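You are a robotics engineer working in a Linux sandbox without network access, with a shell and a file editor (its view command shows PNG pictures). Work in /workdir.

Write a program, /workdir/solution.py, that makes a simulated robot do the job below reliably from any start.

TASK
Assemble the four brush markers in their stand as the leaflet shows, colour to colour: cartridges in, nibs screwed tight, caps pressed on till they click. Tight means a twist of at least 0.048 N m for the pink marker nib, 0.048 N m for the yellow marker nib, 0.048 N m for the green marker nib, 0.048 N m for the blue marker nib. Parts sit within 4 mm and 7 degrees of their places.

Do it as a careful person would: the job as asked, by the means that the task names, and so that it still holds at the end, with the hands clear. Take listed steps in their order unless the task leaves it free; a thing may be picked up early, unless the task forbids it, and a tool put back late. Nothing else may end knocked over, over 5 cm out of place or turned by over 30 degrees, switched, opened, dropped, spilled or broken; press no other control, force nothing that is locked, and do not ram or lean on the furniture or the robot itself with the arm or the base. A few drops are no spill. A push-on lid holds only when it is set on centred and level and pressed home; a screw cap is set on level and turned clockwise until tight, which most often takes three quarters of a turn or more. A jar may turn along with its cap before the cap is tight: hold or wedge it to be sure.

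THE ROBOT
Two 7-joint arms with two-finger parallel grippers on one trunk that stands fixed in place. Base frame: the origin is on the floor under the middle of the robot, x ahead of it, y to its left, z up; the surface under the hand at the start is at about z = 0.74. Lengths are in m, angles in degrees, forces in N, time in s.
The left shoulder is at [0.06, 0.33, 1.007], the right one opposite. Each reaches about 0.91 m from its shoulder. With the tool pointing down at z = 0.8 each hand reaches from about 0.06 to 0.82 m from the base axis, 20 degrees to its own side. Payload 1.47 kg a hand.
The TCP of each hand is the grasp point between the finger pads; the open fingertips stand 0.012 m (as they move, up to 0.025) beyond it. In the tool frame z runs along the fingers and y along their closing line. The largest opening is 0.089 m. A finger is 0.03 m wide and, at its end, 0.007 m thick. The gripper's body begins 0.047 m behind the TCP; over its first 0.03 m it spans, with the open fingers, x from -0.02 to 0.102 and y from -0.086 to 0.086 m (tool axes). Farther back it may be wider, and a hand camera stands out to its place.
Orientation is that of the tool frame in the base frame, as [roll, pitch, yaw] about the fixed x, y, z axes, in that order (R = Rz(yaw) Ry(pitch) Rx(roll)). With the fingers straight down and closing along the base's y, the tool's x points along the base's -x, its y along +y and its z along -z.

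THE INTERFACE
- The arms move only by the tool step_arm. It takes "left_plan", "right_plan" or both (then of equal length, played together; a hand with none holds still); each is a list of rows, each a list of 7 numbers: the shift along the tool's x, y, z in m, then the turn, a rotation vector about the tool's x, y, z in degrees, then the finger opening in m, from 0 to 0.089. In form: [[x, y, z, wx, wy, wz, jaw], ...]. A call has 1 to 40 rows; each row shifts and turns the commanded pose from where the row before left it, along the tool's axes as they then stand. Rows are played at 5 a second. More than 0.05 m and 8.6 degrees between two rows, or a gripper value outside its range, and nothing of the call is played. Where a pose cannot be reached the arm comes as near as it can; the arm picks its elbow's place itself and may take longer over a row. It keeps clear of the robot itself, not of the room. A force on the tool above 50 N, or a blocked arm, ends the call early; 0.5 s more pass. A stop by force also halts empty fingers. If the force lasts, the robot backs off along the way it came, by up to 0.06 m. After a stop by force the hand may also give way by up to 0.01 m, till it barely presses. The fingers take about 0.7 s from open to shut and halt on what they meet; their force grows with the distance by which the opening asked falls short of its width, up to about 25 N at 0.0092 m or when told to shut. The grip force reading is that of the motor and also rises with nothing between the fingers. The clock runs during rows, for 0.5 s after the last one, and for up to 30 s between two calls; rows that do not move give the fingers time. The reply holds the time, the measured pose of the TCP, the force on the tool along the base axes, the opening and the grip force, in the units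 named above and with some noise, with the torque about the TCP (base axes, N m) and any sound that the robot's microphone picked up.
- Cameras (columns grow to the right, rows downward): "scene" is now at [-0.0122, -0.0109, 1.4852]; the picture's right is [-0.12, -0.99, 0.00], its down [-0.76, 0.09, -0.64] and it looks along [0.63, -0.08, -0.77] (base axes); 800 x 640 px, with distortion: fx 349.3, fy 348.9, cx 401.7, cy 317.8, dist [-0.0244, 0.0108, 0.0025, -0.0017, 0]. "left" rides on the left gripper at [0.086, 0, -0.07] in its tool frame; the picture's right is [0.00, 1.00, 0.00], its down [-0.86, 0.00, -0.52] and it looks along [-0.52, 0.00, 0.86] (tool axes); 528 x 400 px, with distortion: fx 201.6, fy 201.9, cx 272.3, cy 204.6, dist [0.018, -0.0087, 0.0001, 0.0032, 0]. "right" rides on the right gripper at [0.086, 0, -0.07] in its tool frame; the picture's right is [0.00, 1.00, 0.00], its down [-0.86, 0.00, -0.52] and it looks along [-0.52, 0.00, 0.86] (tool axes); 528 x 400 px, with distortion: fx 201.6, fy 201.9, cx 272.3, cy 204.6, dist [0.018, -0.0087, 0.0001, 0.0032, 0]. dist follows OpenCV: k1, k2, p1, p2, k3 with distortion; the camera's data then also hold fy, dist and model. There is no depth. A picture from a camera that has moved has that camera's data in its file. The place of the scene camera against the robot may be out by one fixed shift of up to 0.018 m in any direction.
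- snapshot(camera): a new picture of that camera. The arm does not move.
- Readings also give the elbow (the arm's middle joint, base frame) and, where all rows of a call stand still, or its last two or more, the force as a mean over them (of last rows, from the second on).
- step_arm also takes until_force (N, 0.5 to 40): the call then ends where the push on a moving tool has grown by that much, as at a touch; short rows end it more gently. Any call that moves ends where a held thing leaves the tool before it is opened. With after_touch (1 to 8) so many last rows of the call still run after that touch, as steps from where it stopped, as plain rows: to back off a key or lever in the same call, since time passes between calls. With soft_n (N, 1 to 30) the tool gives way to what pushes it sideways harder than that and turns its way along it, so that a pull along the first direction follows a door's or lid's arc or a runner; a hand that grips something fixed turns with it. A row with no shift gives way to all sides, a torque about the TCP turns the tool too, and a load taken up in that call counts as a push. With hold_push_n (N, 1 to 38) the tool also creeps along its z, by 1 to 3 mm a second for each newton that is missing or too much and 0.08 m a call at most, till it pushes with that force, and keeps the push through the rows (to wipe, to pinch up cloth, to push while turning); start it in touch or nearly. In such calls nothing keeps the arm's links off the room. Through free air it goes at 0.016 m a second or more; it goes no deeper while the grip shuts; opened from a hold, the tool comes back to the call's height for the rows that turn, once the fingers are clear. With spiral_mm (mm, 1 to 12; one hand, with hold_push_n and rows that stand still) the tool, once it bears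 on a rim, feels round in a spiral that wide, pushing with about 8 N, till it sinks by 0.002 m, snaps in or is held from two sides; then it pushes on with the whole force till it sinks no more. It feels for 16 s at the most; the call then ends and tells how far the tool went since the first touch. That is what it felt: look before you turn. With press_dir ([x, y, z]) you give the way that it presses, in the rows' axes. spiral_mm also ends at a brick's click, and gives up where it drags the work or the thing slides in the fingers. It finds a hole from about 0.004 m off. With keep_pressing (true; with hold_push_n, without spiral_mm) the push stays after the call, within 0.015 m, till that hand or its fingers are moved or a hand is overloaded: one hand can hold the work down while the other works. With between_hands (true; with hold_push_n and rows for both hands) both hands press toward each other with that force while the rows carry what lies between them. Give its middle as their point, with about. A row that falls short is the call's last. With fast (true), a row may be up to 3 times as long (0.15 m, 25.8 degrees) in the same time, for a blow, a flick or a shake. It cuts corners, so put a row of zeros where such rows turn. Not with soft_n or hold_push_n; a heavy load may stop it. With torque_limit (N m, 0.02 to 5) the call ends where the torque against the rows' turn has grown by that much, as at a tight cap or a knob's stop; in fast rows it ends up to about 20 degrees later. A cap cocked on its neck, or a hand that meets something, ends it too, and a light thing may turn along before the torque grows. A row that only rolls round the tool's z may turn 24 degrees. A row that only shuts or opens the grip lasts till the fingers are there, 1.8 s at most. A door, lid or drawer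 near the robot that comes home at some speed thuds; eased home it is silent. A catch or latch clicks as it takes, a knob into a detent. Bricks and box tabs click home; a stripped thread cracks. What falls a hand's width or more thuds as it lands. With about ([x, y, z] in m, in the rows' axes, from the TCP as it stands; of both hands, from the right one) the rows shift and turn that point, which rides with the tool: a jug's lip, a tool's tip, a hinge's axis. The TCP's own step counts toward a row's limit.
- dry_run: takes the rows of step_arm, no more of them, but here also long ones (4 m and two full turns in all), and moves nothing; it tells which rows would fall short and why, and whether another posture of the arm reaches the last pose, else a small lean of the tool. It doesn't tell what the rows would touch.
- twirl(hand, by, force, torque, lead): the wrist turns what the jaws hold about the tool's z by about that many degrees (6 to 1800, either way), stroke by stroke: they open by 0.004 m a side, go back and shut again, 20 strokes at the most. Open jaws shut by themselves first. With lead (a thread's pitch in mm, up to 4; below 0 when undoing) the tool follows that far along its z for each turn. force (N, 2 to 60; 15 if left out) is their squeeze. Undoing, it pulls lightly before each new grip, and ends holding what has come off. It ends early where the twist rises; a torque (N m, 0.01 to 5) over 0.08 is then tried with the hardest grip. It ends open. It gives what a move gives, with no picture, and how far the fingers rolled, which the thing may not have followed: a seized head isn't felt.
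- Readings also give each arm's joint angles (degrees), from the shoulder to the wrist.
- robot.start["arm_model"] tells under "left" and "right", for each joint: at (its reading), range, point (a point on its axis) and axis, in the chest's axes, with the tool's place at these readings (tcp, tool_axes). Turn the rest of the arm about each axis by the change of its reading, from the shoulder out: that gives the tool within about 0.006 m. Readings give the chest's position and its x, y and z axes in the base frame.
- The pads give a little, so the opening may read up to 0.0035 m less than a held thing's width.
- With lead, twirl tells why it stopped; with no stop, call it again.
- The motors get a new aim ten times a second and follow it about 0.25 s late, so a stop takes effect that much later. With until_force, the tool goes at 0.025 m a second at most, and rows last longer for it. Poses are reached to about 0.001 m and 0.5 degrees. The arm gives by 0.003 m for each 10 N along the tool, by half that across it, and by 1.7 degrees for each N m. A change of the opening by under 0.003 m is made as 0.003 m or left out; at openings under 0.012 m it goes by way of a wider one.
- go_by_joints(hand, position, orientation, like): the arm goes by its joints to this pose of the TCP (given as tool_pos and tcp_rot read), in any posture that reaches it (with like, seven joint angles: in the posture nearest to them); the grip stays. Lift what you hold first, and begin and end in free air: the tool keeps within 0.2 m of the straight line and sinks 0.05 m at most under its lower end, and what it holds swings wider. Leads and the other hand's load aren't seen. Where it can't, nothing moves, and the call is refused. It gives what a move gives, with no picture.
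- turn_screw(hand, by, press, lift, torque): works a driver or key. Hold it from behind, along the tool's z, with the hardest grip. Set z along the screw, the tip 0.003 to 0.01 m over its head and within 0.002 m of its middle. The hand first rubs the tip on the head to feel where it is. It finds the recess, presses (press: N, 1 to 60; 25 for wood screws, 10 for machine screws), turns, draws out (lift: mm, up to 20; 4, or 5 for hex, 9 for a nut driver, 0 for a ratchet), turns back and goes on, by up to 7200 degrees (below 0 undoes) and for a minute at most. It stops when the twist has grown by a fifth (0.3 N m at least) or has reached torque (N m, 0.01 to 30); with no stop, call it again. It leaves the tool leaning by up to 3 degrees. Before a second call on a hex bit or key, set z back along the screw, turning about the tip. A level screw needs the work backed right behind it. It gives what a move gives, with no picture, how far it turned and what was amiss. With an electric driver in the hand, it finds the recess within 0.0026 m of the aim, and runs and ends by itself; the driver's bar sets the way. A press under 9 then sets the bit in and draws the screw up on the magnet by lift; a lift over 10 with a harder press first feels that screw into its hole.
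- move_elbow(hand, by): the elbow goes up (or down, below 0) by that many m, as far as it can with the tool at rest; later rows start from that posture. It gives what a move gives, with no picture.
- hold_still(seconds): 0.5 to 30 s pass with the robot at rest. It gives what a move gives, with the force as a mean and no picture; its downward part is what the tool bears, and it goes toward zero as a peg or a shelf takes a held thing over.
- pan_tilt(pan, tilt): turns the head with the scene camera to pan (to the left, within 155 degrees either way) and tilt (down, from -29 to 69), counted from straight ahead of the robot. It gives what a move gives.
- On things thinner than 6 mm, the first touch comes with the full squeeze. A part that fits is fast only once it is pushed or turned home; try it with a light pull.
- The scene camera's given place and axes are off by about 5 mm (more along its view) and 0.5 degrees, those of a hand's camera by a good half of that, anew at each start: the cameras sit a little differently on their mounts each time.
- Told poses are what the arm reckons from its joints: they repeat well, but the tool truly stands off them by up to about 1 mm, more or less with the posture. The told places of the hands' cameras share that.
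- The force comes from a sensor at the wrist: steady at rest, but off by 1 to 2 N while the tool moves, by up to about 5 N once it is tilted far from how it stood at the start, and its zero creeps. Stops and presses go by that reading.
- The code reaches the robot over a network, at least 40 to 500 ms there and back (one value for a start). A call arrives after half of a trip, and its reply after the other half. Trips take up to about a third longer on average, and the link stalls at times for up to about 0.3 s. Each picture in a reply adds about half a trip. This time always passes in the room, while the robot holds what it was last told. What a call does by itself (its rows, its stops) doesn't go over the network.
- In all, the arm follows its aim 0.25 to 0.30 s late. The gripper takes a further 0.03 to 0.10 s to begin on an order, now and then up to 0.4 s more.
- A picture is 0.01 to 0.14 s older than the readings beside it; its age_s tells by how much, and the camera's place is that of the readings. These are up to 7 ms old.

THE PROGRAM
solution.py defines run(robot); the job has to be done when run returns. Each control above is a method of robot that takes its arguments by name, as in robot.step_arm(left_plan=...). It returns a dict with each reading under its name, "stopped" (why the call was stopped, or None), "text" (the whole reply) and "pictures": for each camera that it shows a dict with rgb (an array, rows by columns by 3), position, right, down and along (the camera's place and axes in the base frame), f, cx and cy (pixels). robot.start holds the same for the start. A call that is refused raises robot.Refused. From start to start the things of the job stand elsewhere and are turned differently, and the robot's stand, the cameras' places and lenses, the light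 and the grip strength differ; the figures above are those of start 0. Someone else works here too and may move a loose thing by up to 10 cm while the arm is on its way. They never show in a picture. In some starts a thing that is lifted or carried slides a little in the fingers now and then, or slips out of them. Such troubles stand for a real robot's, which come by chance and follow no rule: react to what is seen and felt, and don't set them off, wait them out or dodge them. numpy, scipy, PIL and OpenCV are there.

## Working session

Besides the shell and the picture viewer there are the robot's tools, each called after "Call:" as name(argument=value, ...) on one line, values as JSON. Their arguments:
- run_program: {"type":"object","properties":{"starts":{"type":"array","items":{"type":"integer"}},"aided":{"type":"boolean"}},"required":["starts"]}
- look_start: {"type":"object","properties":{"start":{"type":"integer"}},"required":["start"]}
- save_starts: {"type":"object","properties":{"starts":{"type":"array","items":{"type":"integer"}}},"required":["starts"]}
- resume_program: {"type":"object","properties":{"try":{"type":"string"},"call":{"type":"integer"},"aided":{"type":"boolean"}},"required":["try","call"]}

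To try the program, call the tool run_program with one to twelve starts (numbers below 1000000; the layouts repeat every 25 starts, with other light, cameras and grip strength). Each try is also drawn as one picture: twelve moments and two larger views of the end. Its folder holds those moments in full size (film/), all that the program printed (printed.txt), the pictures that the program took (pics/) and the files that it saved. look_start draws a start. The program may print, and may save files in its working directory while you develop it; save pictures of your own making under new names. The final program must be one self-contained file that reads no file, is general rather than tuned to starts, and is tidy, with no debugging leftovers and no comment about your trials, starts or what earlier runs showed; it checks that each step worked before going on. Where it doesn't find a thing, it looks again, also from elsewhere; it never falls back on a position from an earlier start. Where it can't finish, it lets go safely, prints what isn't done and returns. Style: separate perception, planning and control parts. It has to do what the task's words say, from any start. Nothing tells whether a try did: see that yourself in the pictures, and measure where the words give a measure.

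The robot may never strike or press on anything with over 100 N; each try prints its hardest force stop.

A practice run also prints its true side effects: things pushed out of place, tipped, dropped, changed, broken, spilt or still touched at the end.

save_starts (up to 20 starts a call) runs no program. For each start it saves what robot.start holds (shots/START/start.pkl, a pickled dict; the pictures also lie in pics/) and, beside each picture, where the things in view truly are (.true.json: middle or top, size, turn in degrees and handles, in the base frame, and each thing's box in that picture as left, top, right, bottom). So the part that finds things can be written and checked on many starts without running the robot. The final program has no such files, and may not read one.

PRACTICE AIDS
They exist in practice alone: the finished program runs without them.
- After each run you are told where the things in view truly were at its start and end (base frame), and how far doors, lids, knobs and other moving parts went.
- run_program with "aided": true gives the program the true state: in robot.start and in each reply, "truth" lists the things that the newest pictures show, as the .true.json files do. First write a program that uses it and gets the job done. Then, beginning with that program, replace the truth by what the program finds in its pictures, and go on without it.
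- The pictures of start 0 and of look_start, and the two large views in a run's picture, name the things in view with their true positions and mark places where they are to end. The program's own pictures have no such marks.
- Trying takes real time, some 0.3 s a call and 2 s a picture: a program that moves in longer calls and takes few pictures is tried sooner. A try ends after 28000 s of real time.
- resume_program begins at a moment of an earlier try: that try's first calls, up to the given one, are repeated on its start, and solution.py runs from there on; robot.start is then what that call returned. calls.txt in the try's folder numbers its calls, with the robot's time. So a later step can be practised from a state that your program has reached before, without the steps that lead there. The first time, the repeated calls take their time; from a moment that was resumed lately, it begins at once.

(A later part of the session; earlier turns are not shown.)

```bash
cd /workdir && ls && wc -l src/*.py && cat src/10_model.py
```

```text
dev
pics
runs
shots
solution.py
src
start0
   384 src/10_model.py
   697 src/20_perception.py
   454 src/30_planning.py
   172 src/40_control.py
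   411 src/50_job.py
  2118 total
"""Assemble four brush markers in their stand: barrels, cartridges, nibs, caps.

The file has four parts: the shapes of the things and of the hand, perception,
planning and control. Lengths are in metres and angles in degrees; a pose is a
4 x 4 matrix in the base frame.
"""
import collections
import contextlib
import functools
import itertools
from dataclasses import dataclass, field, replace

import cv2
import numpy as np
from scipy import ndimage
from scipy.spatial.transform import Rotation

# =============================================================================
# Geometry and shapes
# =============================================================================

MM = 0.001
UP = np.array([0.0, 0.0, 1.0])
HANDS = ("left", "right")
COLOURS = ("pink", "yellow", "green", "blue")

TABLE_Z = 0.74
STAND_SIZE = np.array([260, 96, 38]) * MM
STAND_TOP = TABLE_Z + STAND_SIZE[2]
HOLE_DEPTH = 26 * MM
HOLE_FLOOR = STAND_TOP - HOLE_DEPTH
HOLE_RADIUS = 10.25 * MM
HOLES = np.array([(x, 8, 0) for x in (-96, -32, 32, 96)]) * MM
LABELS = HOLES - np.array([0, 40.5, 0]) * MM
BOARD_SIZE = np.array([300, 260]) * MM
SOCKET_BOARD_TOP, STUD_BOARD_TOP = TABLE_Z + 20 * MM, TABLE_Z + 9 * MM
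STUDS = np.array([(x, y, 0) for x in (-60, 55) for y in (-90, -30, 30, 90)]) * MM
STUD_RADIUS, STUD_HEIGHT = 5.5 * MM, 7 * MM
LEAFLET_WIDTH, LEAFLET_SLANT, LEAFLET_LEAN = 0.42, 0.31, 23.0


class Setback(Exception):
    """A step did not work out; the job may try it again."""


def unit(v):
    v = np.asarray(v, float)
    return v / np.linalg.norm(v, axis=-1, keepdims=True)


def dot(a, b):
    return np.sum(a * b, axis=-1)


def heading(azimuth):
    a = np.radians(azimuth)
    return np.stack([np.cos(a), np.sin(a), np.zeros_like(a)], axis=-1)


def azimuth_of(v):
    return np.degrees(np.arctan2(v[..., 1], v[..., 0]))


def angle_between(a, b):
    return np.degrees(np.arccos(np.clip(dot(unit(a), unit(b)), -1, 1)))


def turn(vector):
    """Rotation matrix of a rotation vector."""
    return Rotation.from_rotvec(vector, degrees=True).as_matrix()


def frame(z, x):
    """Axes with the given z, and with x as near to the given one as can be."""
    z, x = np.broadcast_arrays(unit(z), np.asarray(x, float))
    x = unit(x - z * dot(x, z)[..., None])
    return np.stack([x, np.cross(z, x), z], axis=-1)


def leaning(azimuth, tilt):
    """Tool axes with the fingers tilted from straight down toward an azimuth, camera uppermost."""
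    out, t = heading(azimuth), np.radians(tilt)[..., None]
    return frame(out * np.sin(t) - UP * np.cos(t), out * np.cos(t) + UP * np.sin(t))


def make_pose(position, axes=np.eye(3)):
    position, axes = np.asarray(position, float), np.asarray(axes, float)
    pose = np.zeros(np.broadcast_shapes(position.shape[:-1], axes.shape[:-2]) + (4, 4))
    pose[..., :3, :3], pose[..., :3, 3], pose[..., 3, 3] = axes, position, 1
    return pose


def shifted(pose, vector):
    return make_pose(pose[..., :3, 3] + vector, pose[..., :3, :3])


def transform(pose, points):
    """Points (n, 3) given in the frame of one pose or of many, in the outer frame."""
    return points @ np.swapaxes(pose[..., :3, :3], -1, -2) + pose[..., None, :3, 3]


class Box:
    def __init__(self, pose, size):
        self.pose, self.half = pose, np.asarray(size, float) / 2
        self.centre, self.bound = pose[:3, 3], np.linalg.norm(self.half)

    @classmethod
    def between(cls, low, high):
        low, high = np.asarray(low, float), np.asarray(high, float)
        return cls(make_pose((low + high) / 2), np.abs(high - low))

    def placed(self, pose):
        return Box(pose @ self.pose, 2 * self.half)

    def distance(self, points):
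        out = np.abs((points - self.centre) @ self.pose[:3, :3]) - self.half
        return np.linalg.norm(np.maximum(out, 0), axis=-1) + np.minimum(out.max(axis=-1), 0)

    def skin(self, spacing):
        """Points on the faces, no farther apart than the spacing."""
        ticks = [np.linspace(-1, 1, int(np.ceil(2 * h / spacing)) + 1) for h in self.half]
        grid = np.array(list(itertools.product(*ticks)))
        return transform(self.pose, grid[np.abs(grid).max(axis=1) == 1] * self.half)


class Rod:
    def __init__(self, start, end, radius):
        self.centre, self.axis = (start + end) / 2, unit(end - start)
        self.half, self.radius = np.linalg.norm(end - start) / 2, radius
        self.bound = np.hypot(self.half, radius)

    def distance(self, points):
        v = points - self.centre
        along = v @ self.axis
        across = np.sqrt(np.maximum(dot(v, v) - along ** 2, 0)) - self.radius
        along = np.abs(along) - self.half
        outside = np.hypot(np.maximum(along, 0), np.maximum(across, 0))
        return outside + np.minimum(np.maximum(along, across), 0)


class Ball:
    def __init__(self, centre, radius):
        self.centre, self.bound = centre, radius

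    def distance(self, points):
        return np.linalg.norm(points - self.centre, axis=-1) - self.bound


@dataclass(frozen=True, eq=False)
class Kind:
    """A solid of revolution. Stations count along its axis from its foot, the end that goes in first."""
    name: str
    sections: np.ndarray    # rows of (first station, last station, first radius, last radius)
    bands: np.ndarray       # rows of the stations between which it is not of its own colour

    @property
    def length(self):
        return self.sections[-1, 1]

    @property
    def radius(self):
        return self.sections[0, 2]

    @property
    def shank(self):
        """The length of its first section, by which the fingers take it."""
        return self.sections[0, 1]

    def radius_at(self, stations):
        return np.interp(stations, self.sections[:, :2].ravel(), self.sections[:, 2:].ravel())

    def is_coloured(self, stations, margin=0.0):
        stations = np.asarray(stations)[..., None]
        return np.all((stations < self.bands[:, 0] - margin) | (stations > self.bands[:, 1] + margin), axis=-1)

    def topped(self, upper, station):
        """What shows of it with another part's foot at a station: a thin part goes into it, a wide one over it."""
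        cut = station if upper.radius >= self.radius else self.length
        sections = [(s0, min(s1, cut), r0, r1) for s0, s1, r0, r1 in self.sections if s0 < cut]
        sections += [(max(s0 + station, cut), s1 + station, r0, r1) for s0, s1, r0, r1 in upper.sections]
        bands = [band for band in self.bands if band[0] < cut] + [band for band in upper.bands + station if band[0] > cut]
        return Kind("marker", np.array(sections), np.array(bands))


def define_kind(name, sections, bands):
    return Kind(name, np.array(sections) * MM, np.array(bands) * MM)


BARREL = define_kind("barrel", [(0, 75, 9.75, 9.75), (75, 83, 7.5, 7.5)], bands=[(53, 73)])
CARTRIDGE = define_kind("cartridge", [(0, 62, 5.25, 5.25)], bands=[(1.5, 8), (54, 60.5)])
NIB = define_kind("nib", [(0, 26, 9.75, 9.75), (26, 34, 6.75, 6.75), (34, 41, 6.75, 3.5),
                          (41, 47, 3.3, 3.2), (47, 59, 3.2, 0.5)], bands=[(40.5, 44.5)])
CAP = define_kind("cap", [(0, 43, 9.9, 9.25)], bands=[(2.5, 6)])
KINDS = (BARREL, CARTRIDGE, NIB, CAP)


@dataclass(frozen=True, eq=False)
class Step:
    """A step of the leaflet. Heights count from the floor of the stand's hole to the foot of the part."""
    name: str
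    kind: Kind              # the part that it adds or works on
    shape: Kind             # the marker after the step
    mouth: float = 0.0      # above this the part can touch nothing
    narrows: float = 0.0    # from here down it has to be centred
    inside: float = 0.0     # below this it has passed every rim
    end: float = 0.0        # here the fingers let it go


def define_steps():
    filled = BARREL.topped(CARTRIDGE, 36 * MM)
    tight = filled.topped(NIB, 76 * MM)
    return (Step("barrel in the stand", BARREL, BARREL, 26 * MM, 26 * MM, 16 * MM, 0.0),
            Step("cartridge in", CARTRIDGE, filled, 83 * MM, 83 * MM, 66 * MM, 52 * MM),
            Step("nib set on", NIB, filled.topped(NIB, 81.5 * MM), 98 * MM, 86 * MM, 86 * MM, 81.5 * MM),
            Step("nib screwed tight", NIB, tight, end=76 * MM),
            Step("cap pressed on", CAP, tight.topped(CAP, 102 * MM), 135 * MM, 110 * MM, 106 * MM, 102 * MM))


STEPS = SET_BARREL, SET_CARTRIDGE, SET_NIB, TIGHTEN, SET_CAP = define_steps()


@dataclass(frozen=True, eq=False)
class Part:
    kind: Kind
    colour: str
    foot: np.ndarray
    axis: np.ndarray

    def __str__(self):
        return f"{self.colour} {self.kind.name}"

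    def at(self, stations):
        return self.foot + np.multiply.outer(stations, self.axis)

    @property
    def middle(self):
        return self.at(self.kind.length / 2)

    @property
    def tilt(self):
        return angle_between(self.axis, UP)

    @property
    def lowest(self):
        sink = self.kind.sections[:, 2:].ravel() * np.sqrt(max(0.0, 1 - self.axis[2] ** 2))
        return (self.at(self.kind.sections[:, :2].ravel())[:, 2] - sink).min()

    @property
    def is_lying(self):
        return 45 < self.tilt < 135

    def moved(self, vector):
        return replace(self, foot=self.foot + vector)

    def placed(self, pose):
        return replace(self, foot=pose[:3, :3] @ self.foot + pose[:3, 3], axis=pose[:3, :3] @ self.axis)

    def solids(self):
        return [Rod(self.at(s0), self.at(s1), max(r0, r1)) for s0, s1, r0, r1 in self.kind.sections]


@dataclass(eq=False)
class Stand:
    """The stand. Its x runs along the row of holes and its y from the labels to the holes."""
    pose: np.ndarray    # of the middle of its top face
    order: tuple        # the colours of the labels along x

    def hole(self, colour):
        return transform(self.pose, HOLES)[self.order.index(colour)]

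    def solid(self):
        return slab(STAND_SIZE).placed(self.pose)


@dataclass(eq=False)
class Board:
    """A board on which parts are laid out: a thick one with sockets or a thin one with studs."""
    pose: np.ndarray    # of the middle of its top face
    studded: bool

    @property
    def size(self):
        return np.array([*BOARD_SIZE, self.pose[2, 3] - TABLE_Z])

    def solid(self):
        return slab(self.size).placed(self.pose)

    def studs(self):
        feet = transform(self.pose, STUDS) if self.studded else []
        return [Rod(foot, foot + STUD_HEIGHT * UP, STUD_RADIUS) for foot in feet]


def slab(size):
    """A box that hangs under the origin."""
    return Box(make_pose(-UP * size[2] / 2), size)


@dataclass(eq=False)
class Spot:
    """A patch of a part's colour that has not been made out yet."""
    colour: str
    place: np.ndarray
    solids: list


@dataclass(eq=False)
class World:
    """What is known of the table."""
    stand: Stand = None
    leaflet: Box = None
    boards: list = field(default_factory=list)
    loose: dict = field(default_factory=dict)       # parts by (kind, colour)
    spots: list = field(default_factory=list)
    last_seen: dict = field(default_factory=dict)   # their places, kept when all else is looked at anew
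    progress: dict = field(default_factory=lambda: dict.fromkeys(COLOURS, 0))   # steps done for each colour

    def note(self, part):
        self.loose[part.kind, part.colour] = part
        self.last_seen[part.kind, part.colour] = part.middle

    def marker(self, colour, steps=None):
        """The marker as it would stand upright in its hole after so many steps."""
        steps = self.progress[colour] if steps is None else steps
        return Part(STEPS[steps - 1].shape, colour, self.stand.hole(colour) - UP * HOLE_DEPTH, UP)

    def markers(self):
        return [self.marker(colour) for colour in COLOURS if self.progress[colour]]

    def loose_kinds(self, colour):
        built_in = {step.kind for step in STEPS[:self.progress[colour]]}
        return [kind for kind in KINDS if kind not in built_in]

    def ground(self):
        """What parts may lie on. Until the stand is found, all that may be on the table counts as ground."""
        top = TABLE_Z if self.stand else TABLE_Z + 0.12
        table = Box.between([-0.3, -1.2, TABLE_Z - 0.1], [1.5, 1.2, top])
        return [table] + [thing.solid() for thing in (self.stand, *self.boards) if thing]

    def level_at(self, points):
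        """The height of the highest ground under any of the points."""
        low = np.atleast_2d(points) * [1, 1, 0] + UP * (TABLE_Z - MM / 10)
        return max([TABLE_Z] + [box.centre[2] + box.half[2] for box in self.ground() if box.distance(low).min() < MM])

    def has_sockets_at(self, point):
        return abs(self.level_at(point) - SOCKET_BOARD_TOP) < MM

    def things(self):
        """The solids of all that stands or lies on the ground."""
        solids = [solid for part in (*self.loose.values(), *self.markers()) for solid in part.solids()]
        solids += [solid for spot in self.spots for solid in spot.solids]
        solids += [stud for board in self.boards for stud in board.studs()]
        return solids + ([self.leaflet] if self.leaflet else [])


# The hand, in the tool frame.
JAW_OPEN = 0.089
PAD_HALF_WIDTH = 15.2 * MM
PAD_LENGTH = 39 * MM
CAMERA_POSE = make_pose([0.086, 0, -0.07], frame([-0.517, 0, 0.856], [0, 1, 0]))


def fingertip(jaw):
    """How far the fingertips stand beyond the TCP; they swing on 55 mm links."""
    return (55 * np.sqrt(1 - (jaw / 0.110 - 0.149) ** 2) - 30.8) * MM


def finger_boxes(jaw):
    """Per finger: its tip, its pad and the linkage behind, which widens in steps."""
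    tip = fingertip(jaw) / MM
    steps = [(15.2, 0, 7, tip, tip - 19), (15.2, 0, 8.5, tip - 19, tip - 39), (17, 2, 26, tip - 39, tip - 50),
             (18, 4, 36, tip - 50, tip - 58), (19, 4, 44, tip - 58, -95)]
    return [[Box.between(np.array([-x, side * (jaw / MM / 2 + y0), z0]) * MM,
                         np.array([x, side * (jaw / MM / 2 + y1), z1]) * MM) for side in (-1, 1)]
            for x, y0, y1, z0, z1 in steps]


PALM = Box.between(np.array([-22, -52, -47]) * MM, np.array([34, 52, -100]) * MM)
MOTOR = Box.between(np.array([-39, -52, -100]) * MM, np.array([39, 52, -150]) * MM)
CAMERA_BODY = Box.between(np.array([72, -14, -62]) * MM, np.array([103, 14, -95]) * MM)
CAMERA_STALK = Box.between(np.array([34, -8, -85]) * MM, np.array([80, 8, -120]) * MM)


def hand_boxes(jaw):
    return [box for pair in finger_boxes(jaw) for box in pair] + [PALM, MOTOR, CAMERA_BODY, CAMERA_STALK]
```

```bash
cd /workdir && cat src/50_job.py
```

```text
# =============================================================================
# The job
# =============================================================================

TRIES = 6                   # for each step of each marker
TIGHT = 0.10                # N m, well over what the task asks and well under what strips a thread
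THREAD_PITCH = 2 * MM
THREAD_TURN = 1070          # from a nib that is set on to one that is tight
CLEAR_HEIGHT = 0.93         # of a TCP that is above all on the table
SEARCH_RING = np.vstack([circle(1.3 * MM, count=6), circle(2.6 * MM, count=10)])


class Job:
    def __init__(self, robot):
        self.rig = Rig(robot)
        self.arms = [Arm(self.rig, hand) for hand in HANDS]
        self.world = World()
        self.scene_shift = np.zeros(3)      # what the head's camera is out by
        self.failed_picks = []
        self.turned = dict.fromkeys(COLOURS, 0.0)

    # --- Getting about

    def other(self, arm):
        return self.arms[1 - self.arms.index(arm)]

    def planner(self, arm):
        other = self.other(arm)
        return Planner(arm.chain, arm.posture, self.world, other.chain.solids(other.posture, other.width),
                       self.failed_picks, arm.refused)

    def travel(self, arm, reach):
        route = reach and self.planner(arm).route(reach.above, arm.width, arm.load)
        if not route:
            raise Setback(f"no free way for the {arm.hand} arm")
        arm.refused.append(reach.above)
        for posture in route:
            arm.go_to_posture(posture)
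        arm.refused.pop()

    def park(self, arm):
        if not arm.parked:
            self.travel(arm, self.planner(arm).park(np.sign(arm.chain.shoulder[1])))
            arm.parked = True

    def arms_for(self, place):
        """The arms, first the one nearer to a place, each with the other one out of its way."""
        for arm in sorted(self.arms, key=lambda arm: np.linalg.norm(place - arm.chain.shoulder) + 0.05 * arm.parked):
            self.park(self.other(arm))
            yield arm

    # --- Looking

    def take_pictures(self, arm, reach):
        if arm.jaw < JAW_OPEN:
            arm.set_jaw(JAW_OPEN)
        self.travel(arm, reach)
        first = arm.picture()
        arm.move_to(shifted(reach.pose, reach.pose[:3, 1] * BASELINE))
        return [first, arm.picture()]

    def look(self, place, distance, slant, azimuth=None, side=0):
        """Two views of a place by whichever empty hand gets there, from its shoulder's side unless told otherwise."""
        for arm in self.arms_for(place):
            facing = azimuth_of(place - arm.chain.shoulder) if azimuth is None else azimuth
            reach = not arm.load and self.planner(arm).look(place, distance, slant, facing + side)
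            if reach:
                return [arm.view(*picture) for picture in self.take_pictures(arm, reach)]
        raise Setback("no hand can look there")

    def calibrate(self, arm):
        """Find how a hand's camera sits and what the light is like, while it looks at the stand."""
        self.park(self.other(arm))
        place = self.world.stand.pose[:3, 3]
        for slant in (5, 20, 35):
            reach = self.planner(arm).look(place, 0.2, slant, azimuth_of(place - arm.chain.shoulder))
            pictures = self.take_pictures(arm, reach)
            arm.gains = white_balance(pictures[0][0])
            arm.mount = find_camera_mount([picture for picture, _ in pictures], arm.width)
            if arm.mount is not None:
                stand = measure_stand([arm.view(*picture) for picture in pictures], self.world.stand)
                if stand:
                    return stand
        arm.mount = None
        raise Setback(f"the {arm.hand} hand's camera does not show the fingers and the stand")

    def scene_view(self, picture):
        return View(picture, shifted(camera_pose(picture), self.scene_shift), white_balance(picture))

    def survey(self):
        """Take in the whole table with the head's camera, with both arms out of the way."""
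        for arm in self.arms:
            self.park(arm)
        for pan, tilt in ((0, 50), (-20, 42), (20, 58)):
            self.rig.call("pan_tilt", pan=pan, tilt=tilt)
            picture = self.rig.picture("scene")
            if note_scene(self.scene_view(picture), self.world):
                break
        else:
            raise Setback("the stand is not in sight")
        new_arms = [arm for arm in self.arms[::-1] if arm.mount is None]
        if new_arms:
            seen = self.world.stand
            for arm in new_arms:
                self.world.stand = self.calibrate(arm)
            self.scene_shift += (self.world.stand.pose - seen.pose)[:3, 3] * [1, 1, 0]
            note_scene(self.scene_view(picture), self.world)

    def inspect(self):
        """Look at the stand from the front, and correct what is known of it and of its markers."""
        world = self.world
        views = self.look(world.stand.pose[:3, 3] + UP * 0.055, 0.2, 50, azimuth_of(world.stand.pose[:3, 1]))
        world.stand = measure_stand(views, world.stand) or world.stand
        for colour, done in world.progress.items():
            seen = steps_seen(views, world, colour)
            if seen > done:
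                seen = max(done, min(seen, STEPS.index(TIGHTEN)))    # tightness and a click can't be seen
            if seen != done:
                print(f"The {colour} marker looks {seen} steps done, not {done}.")
                world.progress[colour] = seen

    def look_for(self, kind, colour, place, standing, side):
        """The part, seen from close by and from a good side, if it is near the place."""
        for _ in range(3):
            target = place * [1, 1, 0] + UP * (self.world.level_at(place) + (40 * MM if standing else 10 * MM))
            views = self.look(target, *((0.21, 38) if standing else (0.18, 5)), side=side)
            part = next((p for p in note_parts(views, place, self.world) if p.kind is kind and p.colour == colour), None)
            if part is None or (np.linalg.norm((part.middle - place)[:2]) < 40 * MM and (standing or part.is_lying)):
                break
            place, standing = part.middle, not part.is_lying
        return part

    def look_round(self):
        """Wide looks from above at the stand and the boards, which also show what the stand hides from the head."""
        world = self.world
        for thing in (world.stand, *world.boards):
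            with contextlib.suppress(Setback):
                for view in self.look(thing.pose[:3, 3] + [0.04, 0, 0], 0.27, 0):
                    world.spots += find_spots(view, world)

    def locate(self, kind, colour):
        """Look for a part where it is likely to be; then look round, and again from other sides."""
        for side in (0, 50, -50):
            visited = []
            while places := [(place, standing) for place, standing in likely_places(self.world, kind, colour)
                             if all(np.linalg.norm((place - other)[:2]) > 40 * MM for other in visited)]:
                visited.append(places[0][0])
                part = self.look_for(kind, colour, *places[0], side)
                if part:
                    return part
            if side == 0:
                self.look_round()
        raise Setback(f"the {colour} {kind.name} was not found")

    # --- Handling parts

    def come_round(self, arm, reach, part, sunk):
        """Bring the open fingers round a part, after a last look at it from just above."""
        arm.set_jaw(reach.jaw)
        self.travel(arm, reach)
        top = part.at(np.array([0, part.kind.length]))[:, 2].max() + part.kind.radius * part.is_lying
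        hover = shifted(reach.pose, UP * min(reach.rise, top + 30 * MM - reach.pose[2, 3]))
        if arm.sink(hover):
            raise Setback(f"the fingers met something above the {part}")
        seen = measure_again(arm.view(*arm.picture()), part, sunk)
        if seen is None:
            raise Setback(f"the {part} is no longer where it was")
        pose = holding(reach.load, seen, reach.pose[:3, 1])
        if arm.sink(pose, stops=[hover[2, 3] - pose[2, 3] - 6 * MM, 8 * MM]):
            if arm.pose[2, 3] - pose[2, 3] > 2 * MM:
                raise Setback(f"the fingers met something beside the {part}")
            arm.rise_to(arm.pose[2, 3] + MM)
        return seen

    def pick(self, arm, reach, part):
        self.failed_picks.append(reach.pose)
        part = self.come_round(arm, reach, part, sunk_length(part.kind, part.axis))
        arm.grip(part.kind.radius)
        arm.load = between_pads(part, arm.pose)
        arm.check_load([arm.picture()])
        del self.world.loose[part.kind, part.colour]
        arm.rise_to(arm.pose[2, 3] + 20 * MM, speed=0.04)
        arm.rise_to(reach.pose[2, 3] + reach.rise)
        arm.check_load([arm.picture()])
        self.failed_picks.pop()

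    def lay_down(self, arm):
        reach = self.planner(arm).laying(arm.load)
        self.travel(arm, reach)
        arm.sink(shifted(reach.pose, -3 * MM * UP), stops=[20 * MM])
        part = arm.load.placed(arm.pose)
        arm.let_go()
        self.world.note(part)
        arm.rise_to(reach.pose[2, 3] + reach.rise)

    def make_handy(self, part):
        """Lay a part that can't be taken to its place, or else one that is in its way, somewhere better."""
        points = part.at(np.linspace(0, part.kind.length, 7))[None]
        near = [(clearance(other.solids(), points)[0], other) for other in self.world.loose.values() if other is not part]
        for moved in [part] + [other for gap, other in sorted(near, key=lambda pair: pair[0]) if gap < 30 * MM]:
            for arm in self.arms_for(moved.middle):
                reach = self.planner(arm).clearing(moved)
                if reach:
                    self.pick(arm, reach, moved)
                    return self.lay_down(arm)
        raise Setback(f"there is no way to take the {part}")

    def fetch(self, step, colour):
        """Take the part for a step so that it can be put in its place; gives the arm that has it."""
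        for _ in range(4):
            part = self.locate(step.kind, colour)
            for arm in self.arms_for(part.middle):
                reach = self.planner(arm).fetching(part, step)
                if reach:
                    self.pick(arm, reach, part)
                    return arm
            self.make_handy(part)
        raise Setback(f"there is no way to bring the {colour} {step.kind.name} to its place")

    # --- The steps

    def take_aim(self, arm, step):
        """Carry the load over its place and look at that from both sides; gives the reach and the point to aim at."""
        self.park(self.other(arm))
        reach = self.planner(arm).placing(arm.load, step)
        self.travel(arm, reach)
        above, pictures = shifted(reach.pose, UP * reach.rise), []
        for pose in lookouts(above):
            arm.move_to(pose)
            pictures.append(arm.picture())
        arm.check_load(pictures)
        aim = measure_aim([arm.view(*picture) for picture in pictures], self.world, step, arm.load.colour)
        if aim is None:
            raise Setback(f"the place for the {arm.load} is not as expected")
        return reach, aim

    def put_in(self, arm, step):
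        """Lower the load into its place; where it stops on a rim, feel round for the opening."""
        reach, aim = self.take_aim(arm, step)

        def pose_at(height, offset=0.0):
            foot = aim * [1, 1, 0] + UP * (HOLE_FLOOR + height) + offset
            return holding(arm.load, replace(arm.load, foot=foot, axis=UP), reach.pose[:3, 1])

        def foot_height():
            return arm.load.placed(arm.pose).foot[2] - HOLE_FLOOR

        arm.move_to(pose_at(step.end + reach.rise))
        arm.sink(pose_at(step.mouth + 8 * MM))
        arm.check_load([arm.picture()])
        deepest = step.end - (0.0 if step is SET_CARTRIDGE else 4 * MM)
        stops = sorted({step.mouth + 2 * MM, step.narrows + 5 * MM, step.narrows + 2 * MM}, reverse=True)
        for offset in (np.zeros(3), *SEARCH_RING):
            touched = arm.sink(pose_at(deepest, offset), [height - deepest for height in stops], force=4.0)
            if not touched and step is not SET_CARTRIDGE:
                raise Setback(f"the {arm.load} meets nothing at its place")
            if foot_height() < step.inside:
                return reach
            stops = [foot_height() + 2.5 * MM, foot_height() + 1.5 * MM]
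            arm.move_to(pose_at(stops[0], offset))
        raise Setback(f"the {arm.load} does not go in")

    def press_home(self, arm, clicks):
        """Press a cap down, harder each time, until there has been one more click."""
        for force in (10, 16, 22):
            if self.rig.clicks == clicks:
                arm.move_to(shifted(arm.pose, -10 * MM * UP), speed=0.004, until_force=force)
        if self.rig.clicks == clicks:
            raise Setback(f"the {arm.load} does not click")

    def add_part(self, step, colour):
        arm = self.fetch(step, colour)
        for last_try in (False, True):
            try:
                clicks = self.rig.clicks
                reach = self.put_in(arm, step)
                if step is SET_CAP:
                    self.press_home(arm, clicks)
                break
            except Setback as setback:
                if last_try or not arm.load:
                    raise
                print(f"Looking again, as {setback}.")
                arm.rise_to(CLEAR_HEIGHT)
                self.survey()
                self.inspect()
        arm.let_go()
        arm.rise_to(reach.pose[2, 3] + reach.rise)

    def tighten(self, colour):
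        """One hand holds the barrel while the other screws the nib on, stroke by stroke."""
        marker = self.world.marker(colour)
        nib = Part(NIB, colour, marker.at(SET_NIB.end), UP)
        turner = min(self.arms, key=lambda arm: np.linalg.norm(nib.foot - arm.chain.shoulder))
        holder = self.other(turner)
        self.park(turner)
        hold = self.planner(holder).steadying(marker)
        if hold is None:
            raise Setback(f"there is no way to hold the {marker}")
        self.come_round(holder, hold, marker, HOLE_DEPTH)
        holder.grip(BARREL.radius)
        reach = self.planner(turner).screwing(nib)
        if reach is None:
            raise Setback(f"there is no way to turn the {nib}")
        self.screw(turner, reach, nib)
        turner.rise_to(reach.pose[2, 3] + reach.rise)
        holder.let_go()
        self.park(turner)
        holder.rise_to(hold.pose[2, 3] + hold.rise)

    def screw(self, arm, reach, nib):
        def arc(first, last, per_row, rise=0.0):
            angles = np.linspace(first, last, int(np.ceil(abs(last - first) / per_row)) + 1)[1:]
            return np.array([shifted(turned_about(pose, nib.foot, angle), UP * rise) for angle in angles])

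        pose, stroke, colour = reach.pose, reach.stroke, nib.colour
        arm.set_jaw(reach.jaw)
        self.travel(arm, reach)
        arm.follow(arc(0, -stroke, 20, reach.rise), fast=True)
        pictures = [arm.picture()]
        arm.follow(arc(-stroke, stroke, 20, reach.rise), fast=True)
        pictures.append(arm.picture())
        sighting = measure_part([arm.view(*p) for p in pictures], nib, [4, 4, 2, 0.2, 0.2, 1], reaches=(8, 5, 3, 2, 2))
        if sighting.quality < 0.55:
            raise Setback(f"the {nib} is not on its barrel")
        nib = nib.moved((sighting.part.at(NIB.shank / 2) - nib.at(NIB.shank / 2)) * [1, 1, 0])
        pose = holding(reach.load, nib, pose[:3, 1])
        if arm.sink(turned_about(pose, nib.foot, stroke), stops=[30 * MM, 8 * MM]):
            raise Setback(f"the fingers met something beside the {nib}")
        for _ in range(int(1.8 * THREAD_TURN / (2 * stroke)) + 1):
            sunk = min(self.turned[colour], THREAD_TURN) / 360 * THREAD_PITCH
            arm.rest()
            slack = arm.twist(nib.foot)
            arm.set_jaw(0.0)
            if abs(arm.width - 2 * NIB.radius) > 3 * MM:
                raise Setback(f"the fingers do not hold the {nib}")
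            poses = arc(stroke, -stroke, 8 if self.turned[colour] + 2 * stroke < 0.8 * THREAD_TURN else 4, -sunk)
            poses = shifted(poses, np.outer(np.linspace(0, 2 * stroke / 360, len(poses)), -UP * THREAD_PITCH))
            arm.follow(poses, torque_limit=0.06)
            for _ in range(5):
                arm.rest()
                twist = arm.twist(nib.foot) - slack
                if not 0.04 < twist < TIGHT:
                    break
                arm.follow([turned_about(arm.pose, nib.foot, -3)])
            angle = (azimuth_of(arm.pose[:3, 1]) - azimuth_of(pose[:3, 1]) + 180) % 360 - 180
            self.turned[colour] += stroke - angle
            arm.set_jaw(reach.jaw)
            if twist >= TIGHT:
                return
            arm.follow(arc(angle, stroke, 20, -sunk - (stroke - angle) / 360 * THREAD_PITCH), fast=True)
        raise Setback(f"the {nib} does not get tight")

    # --- The whole

    def withdraw(self):
        """Get both hands up and empty: a part that one of them carries is laid down."""
        for arm in sorted(self.arms, key=lambda arm: -arm.pose[2, 3]):
            if arm.jaw == 0 and not arm.load:
                arm.let_go()
            arm.rise_to(CLEAR_HEIGHT)
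        for arm in self.arms:
            if arm.load:
                self.lay_down(arm)

    def next_task(self, failures):
        """The earliest step that is still to do, for the marker at which it has failed least; or None."""
        tasks = [(STEPS[done], colour) for colour, done in self.world.progress.items() if done < len(STEPS)]
        tasks = [task for task in tasks if failures[task] < TRIES]
        return min(tasks, key=lambda task: (STEPS.index(task[0]), failures[task]), default=None)

    def do(self):
        failures, unsure, mishaps = collections.Counter(), True, 0
        while mishaps < TRIES and (task := self.next_task(failures)):
            step, colour = task
            try:
                if unsure:
                    mishaps += 1
                    self.withdraw()
                    self.survey()
                    if any(failures.values()):
                        self.inspect()
                    unsure, mishaps = False, 0
                    continue
                failures[task] += 1
                self.tighten(colour) if step is TIGHTEN else self.add_part(step, colour)
                self.world.progress[colour] += 1
                following = self.next_task(failures)
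                if not following or following[0] is not step:
                    self.inspect()
            except Setback as setback:
                print(f"Setback at '{step.name}', {colour}: {setback}.")
                unsure = True

    def wind_up(self):
        """Leave the hands empty and clear, and tell what is not done."""
        for move in (self.withdraw, *(functools.partial(self.park, arm) for arm in self.arms)):
            try:
                move()
            except Setback as setback:
                print(f"While clearing the hands: {setback}.")
        left = [f"{colour}: {step.name}" for colour, done in self.world.progress.items() for step in STEPS[done:]]
        print("Not done: " + "; ".join(left) if left else "All four markers are assembled.")


def run(robot):
    job = Job(robot)
    try:
        job.do()
    finally:
        job.wind_up()
```

```bash
cd /workdir && cat src/40_control.py
```

```text
# =============================================================================
# Control
# =============================================================================

TOUCH = 3.0                 # newtons that count as having met something
SIDE_STIFFNESS = 6700.0     # newtons per metre by which the arm gives across the tool


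class Rig:
    """The robot with its latest readings."""

    def __init__(self, robot):
        self.robot, self.readings = robot, robot.start
        self.clicks = 0     # how many the microphone has picked up

    def call(self, control, **arguments):
        try:
            self.readings = getattr(self.robot, control)(**arguments)
        except self.robot.Refused as refusal:
            raise Setback(f"{control} was refused: {refusal}") from refusal
        sounds = self.readings["text"].partition("heard")[2]
        self.clicks += "snap" in sounds or "click" in sounds
        return self.readings

    def picture(self, camera):
        return self.robot.snapshot(camera=camera)["pictures"][camera]


class Arm:
    """Moves of one arm and its hand, and the pictures of its camera."""

    def __init__(self, rig, hand):
        self.rig, self.hand = rig, hand
        self.chain = Chain(rig.robot.start, hand)
        self.jaw = JAW_OPEN
        self.load = None    # the loose part in the fingers, in the tool frame
        self.parked = False
        self.refused = []   # postures to which the robot would not go
        self.mount = self.gains = None

    def reading(self, name):
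        return np.array(self.rig.readings[f"{self.hand}_{name}"])

    @property
    def pose(self):
        axes = Rotation.from_euler("xyz", self.reading("tcp_rot"), degrees=True).as_matrix()
        return make_pose(self.reading("tool_pos"), axes)

    @property
    def posture(self):
        return self.reading("joint angles")

    @property
    def width(self):
        return float(self.reading("width"))

    def twist(self, point):
        """The torque on the hand about the upright line through a point."""
        return (self.reading("ft_torque") + np.cross(self.pose[:3, 3] - point, self.reading("ft_force")))[2]

    # --- Moves

    def checked(self, reply, may_stop):
        """Whether a move was stopped. A lost load, or a stop that wasn't asked for, is a setback."""
        if self.load and self.width < self.load.kind.radius:
            lost, self.load = self.load, None
            raise Setback(f"the {lost} slipped out of the fingers")
        if reply["stopped"] and not may_stop:
            raise Setback(f"the {self.hand} arm was stopped: {reply['stopped']}")
        return bool(reply["stopped"])

    def follow(self, poses, rest=0, **options):
        """Go through poses, one a row, and rest for some rows; tells whether a limit in the options ended it."""
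        steps = np.linalg.inv([self.pose, *poses][:-1]) @ poses if len(poses) else []
        rows = [[*step[:3, 3], *Rotation.from_matrix(step[:3, :3]).as_rotvec(degrees=True)] for step in steps]
        plan = [[float(x) for x in (*row, self.jaw)] for row in rows + [[0] * 6] * rest]
        for first in range(0, len(plan), 40):
            reply = self.rig.call("step_arm", **{f"{self.hand}_plan": plan[first:first + 40]}, **options)
            if self.checked(reply, "until_force" in options or "torque_limit" in options):
                return True
        return False

    def move_to(self, pose, speed=0.15, rest=0, **options):
        """Go straight to a pose. What the last move fell short by is made up for."""
        now = self.pose
        shift = pose[:3, 3] - now[:3, 3]
        rotation = Rotation.from_matrix(pose[:3, :3] @ now[:3, :3].T).as_rotvec(degrees=True)
        count = int(max(np.linalg.norm(shift) / (speed / 5), np.linalg.norm(rotation) / 7)) + 1
        shares = np.arange(1, count + 1)[:, None] / count
        return self.follow(make_pose(now[:3, 3] + shares * shift, turn(shares * rotation) @ now[:3, :3]), rest, **options)

    def rest(self):
        self.follow([], rest=2)

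    def set_jaw(self, jaw):
        self.jaw = jaw
        self.follow([], rest=1)

    def rise_to(self, height, speed=0.12):
        pose = self.pose
        if pose[2, 3] < height:
            self.move_to(shifted(pose, UP * (height - pose[2, 3])), speed)

    def sink(self, pose, stops=(), force=TOUCH):
        """Come down to a pose, halting at some heights above it to get back on line; tells whether it met something."""
        for height in (*stops, 0.0):
            goal = shifted(pose, UP * height)
            if goal[2, 3] < self.pose[2, 3] + MM and self.move_to(goal, speed=0.025, until_force=force):
                stopped_at = self.pose[2, 3]
                if self.move_to(goal, speed=0.01, until_force=force) or self.pose[2, 3] > stopped_at:
                    return True
        if np.linalg.norm(self.pose[:3, 3] - pose[:3, 3]) > 4 * MM:
            raise Setback(f"the {self.hand} arm does not reach its aim")
        return False

    def go_to_posture(self, goal, splits=3):
        """Go straight by the joints, in two halves where the robot will not do it at once."""
        tool = self.chain.forward(goal)[0][0]
        angles = Rotation.from_matrix(tool[:3, :3]).as_euler("xyz", degrees=True)
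        self.parked = False
        try:
            reply = self.rig.call("go_by_joints", hand=self.hand, position=tool[:3, 3].tolist(),
                                  orientation=angles.tolist(), like=goal.tolist())
        except Setback:
            if not splits:
                raise
            self.go_to_posture((self.posture + goal) / 2, splits - 1)
            self.go_to_posture(goal, splits - 1)
        else:
            self.checked(reply, may_stop=False)

    # --- The fingers

    def grip(self, radius):
        """Shut the fingers on something round, and give way to it if they came down off its middle."""
        self.rest()
        free = self.reading("ft_force")
        self.set_jaw(0.0)
        for _ in range(3):
            self.rest()
            closing = self.pose[:3, 1]
            push = (self.reading("ft_force") - free) @ closing
            if abs(push) < 1.5:
                break
            self.move_to(shifted(self.pose, closing * np.clip(push / SIDE_STIFFNESS, -2 * MM, 2 * MM)))
        if abs(self.width - 2 * radius) > 3 * MM:
            raise Setback(f"the fingers shut to {self.width / MM:.0f} mm on a part of {2 * radius / MM:.0f} mm")

    def let_go(self):
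        self.load = None
        self.set_jaw(min(JAW_OPEN, self.width + RELEASE_GAP))

    # --- The camera

    def picture(self):
        """A picture taken at rest, with the pose of the tool."""
        self.rest()
        return self.rig.picture(self.hand), self.pose

    def view(self, picture, tool):
        """A picture's view of the room, without the hand and its load."""
        view = hand_view(picture, tool, self.mount, self.gains, self.width)
        if self.load:
            view.clear[part_mask(view, self.load.placed(tool), 3)] = 0
        return view

    def check_load(self, pictures):
        """Measure how the load lies in the fingers."""
        load = measure_load([View(picture, self.mount, self.gains) for picture, _ in pictures], self.load)
        if load is None:
            raise Setback(f"the {self.load} is not seen in the fingers")
        self.load = load
```

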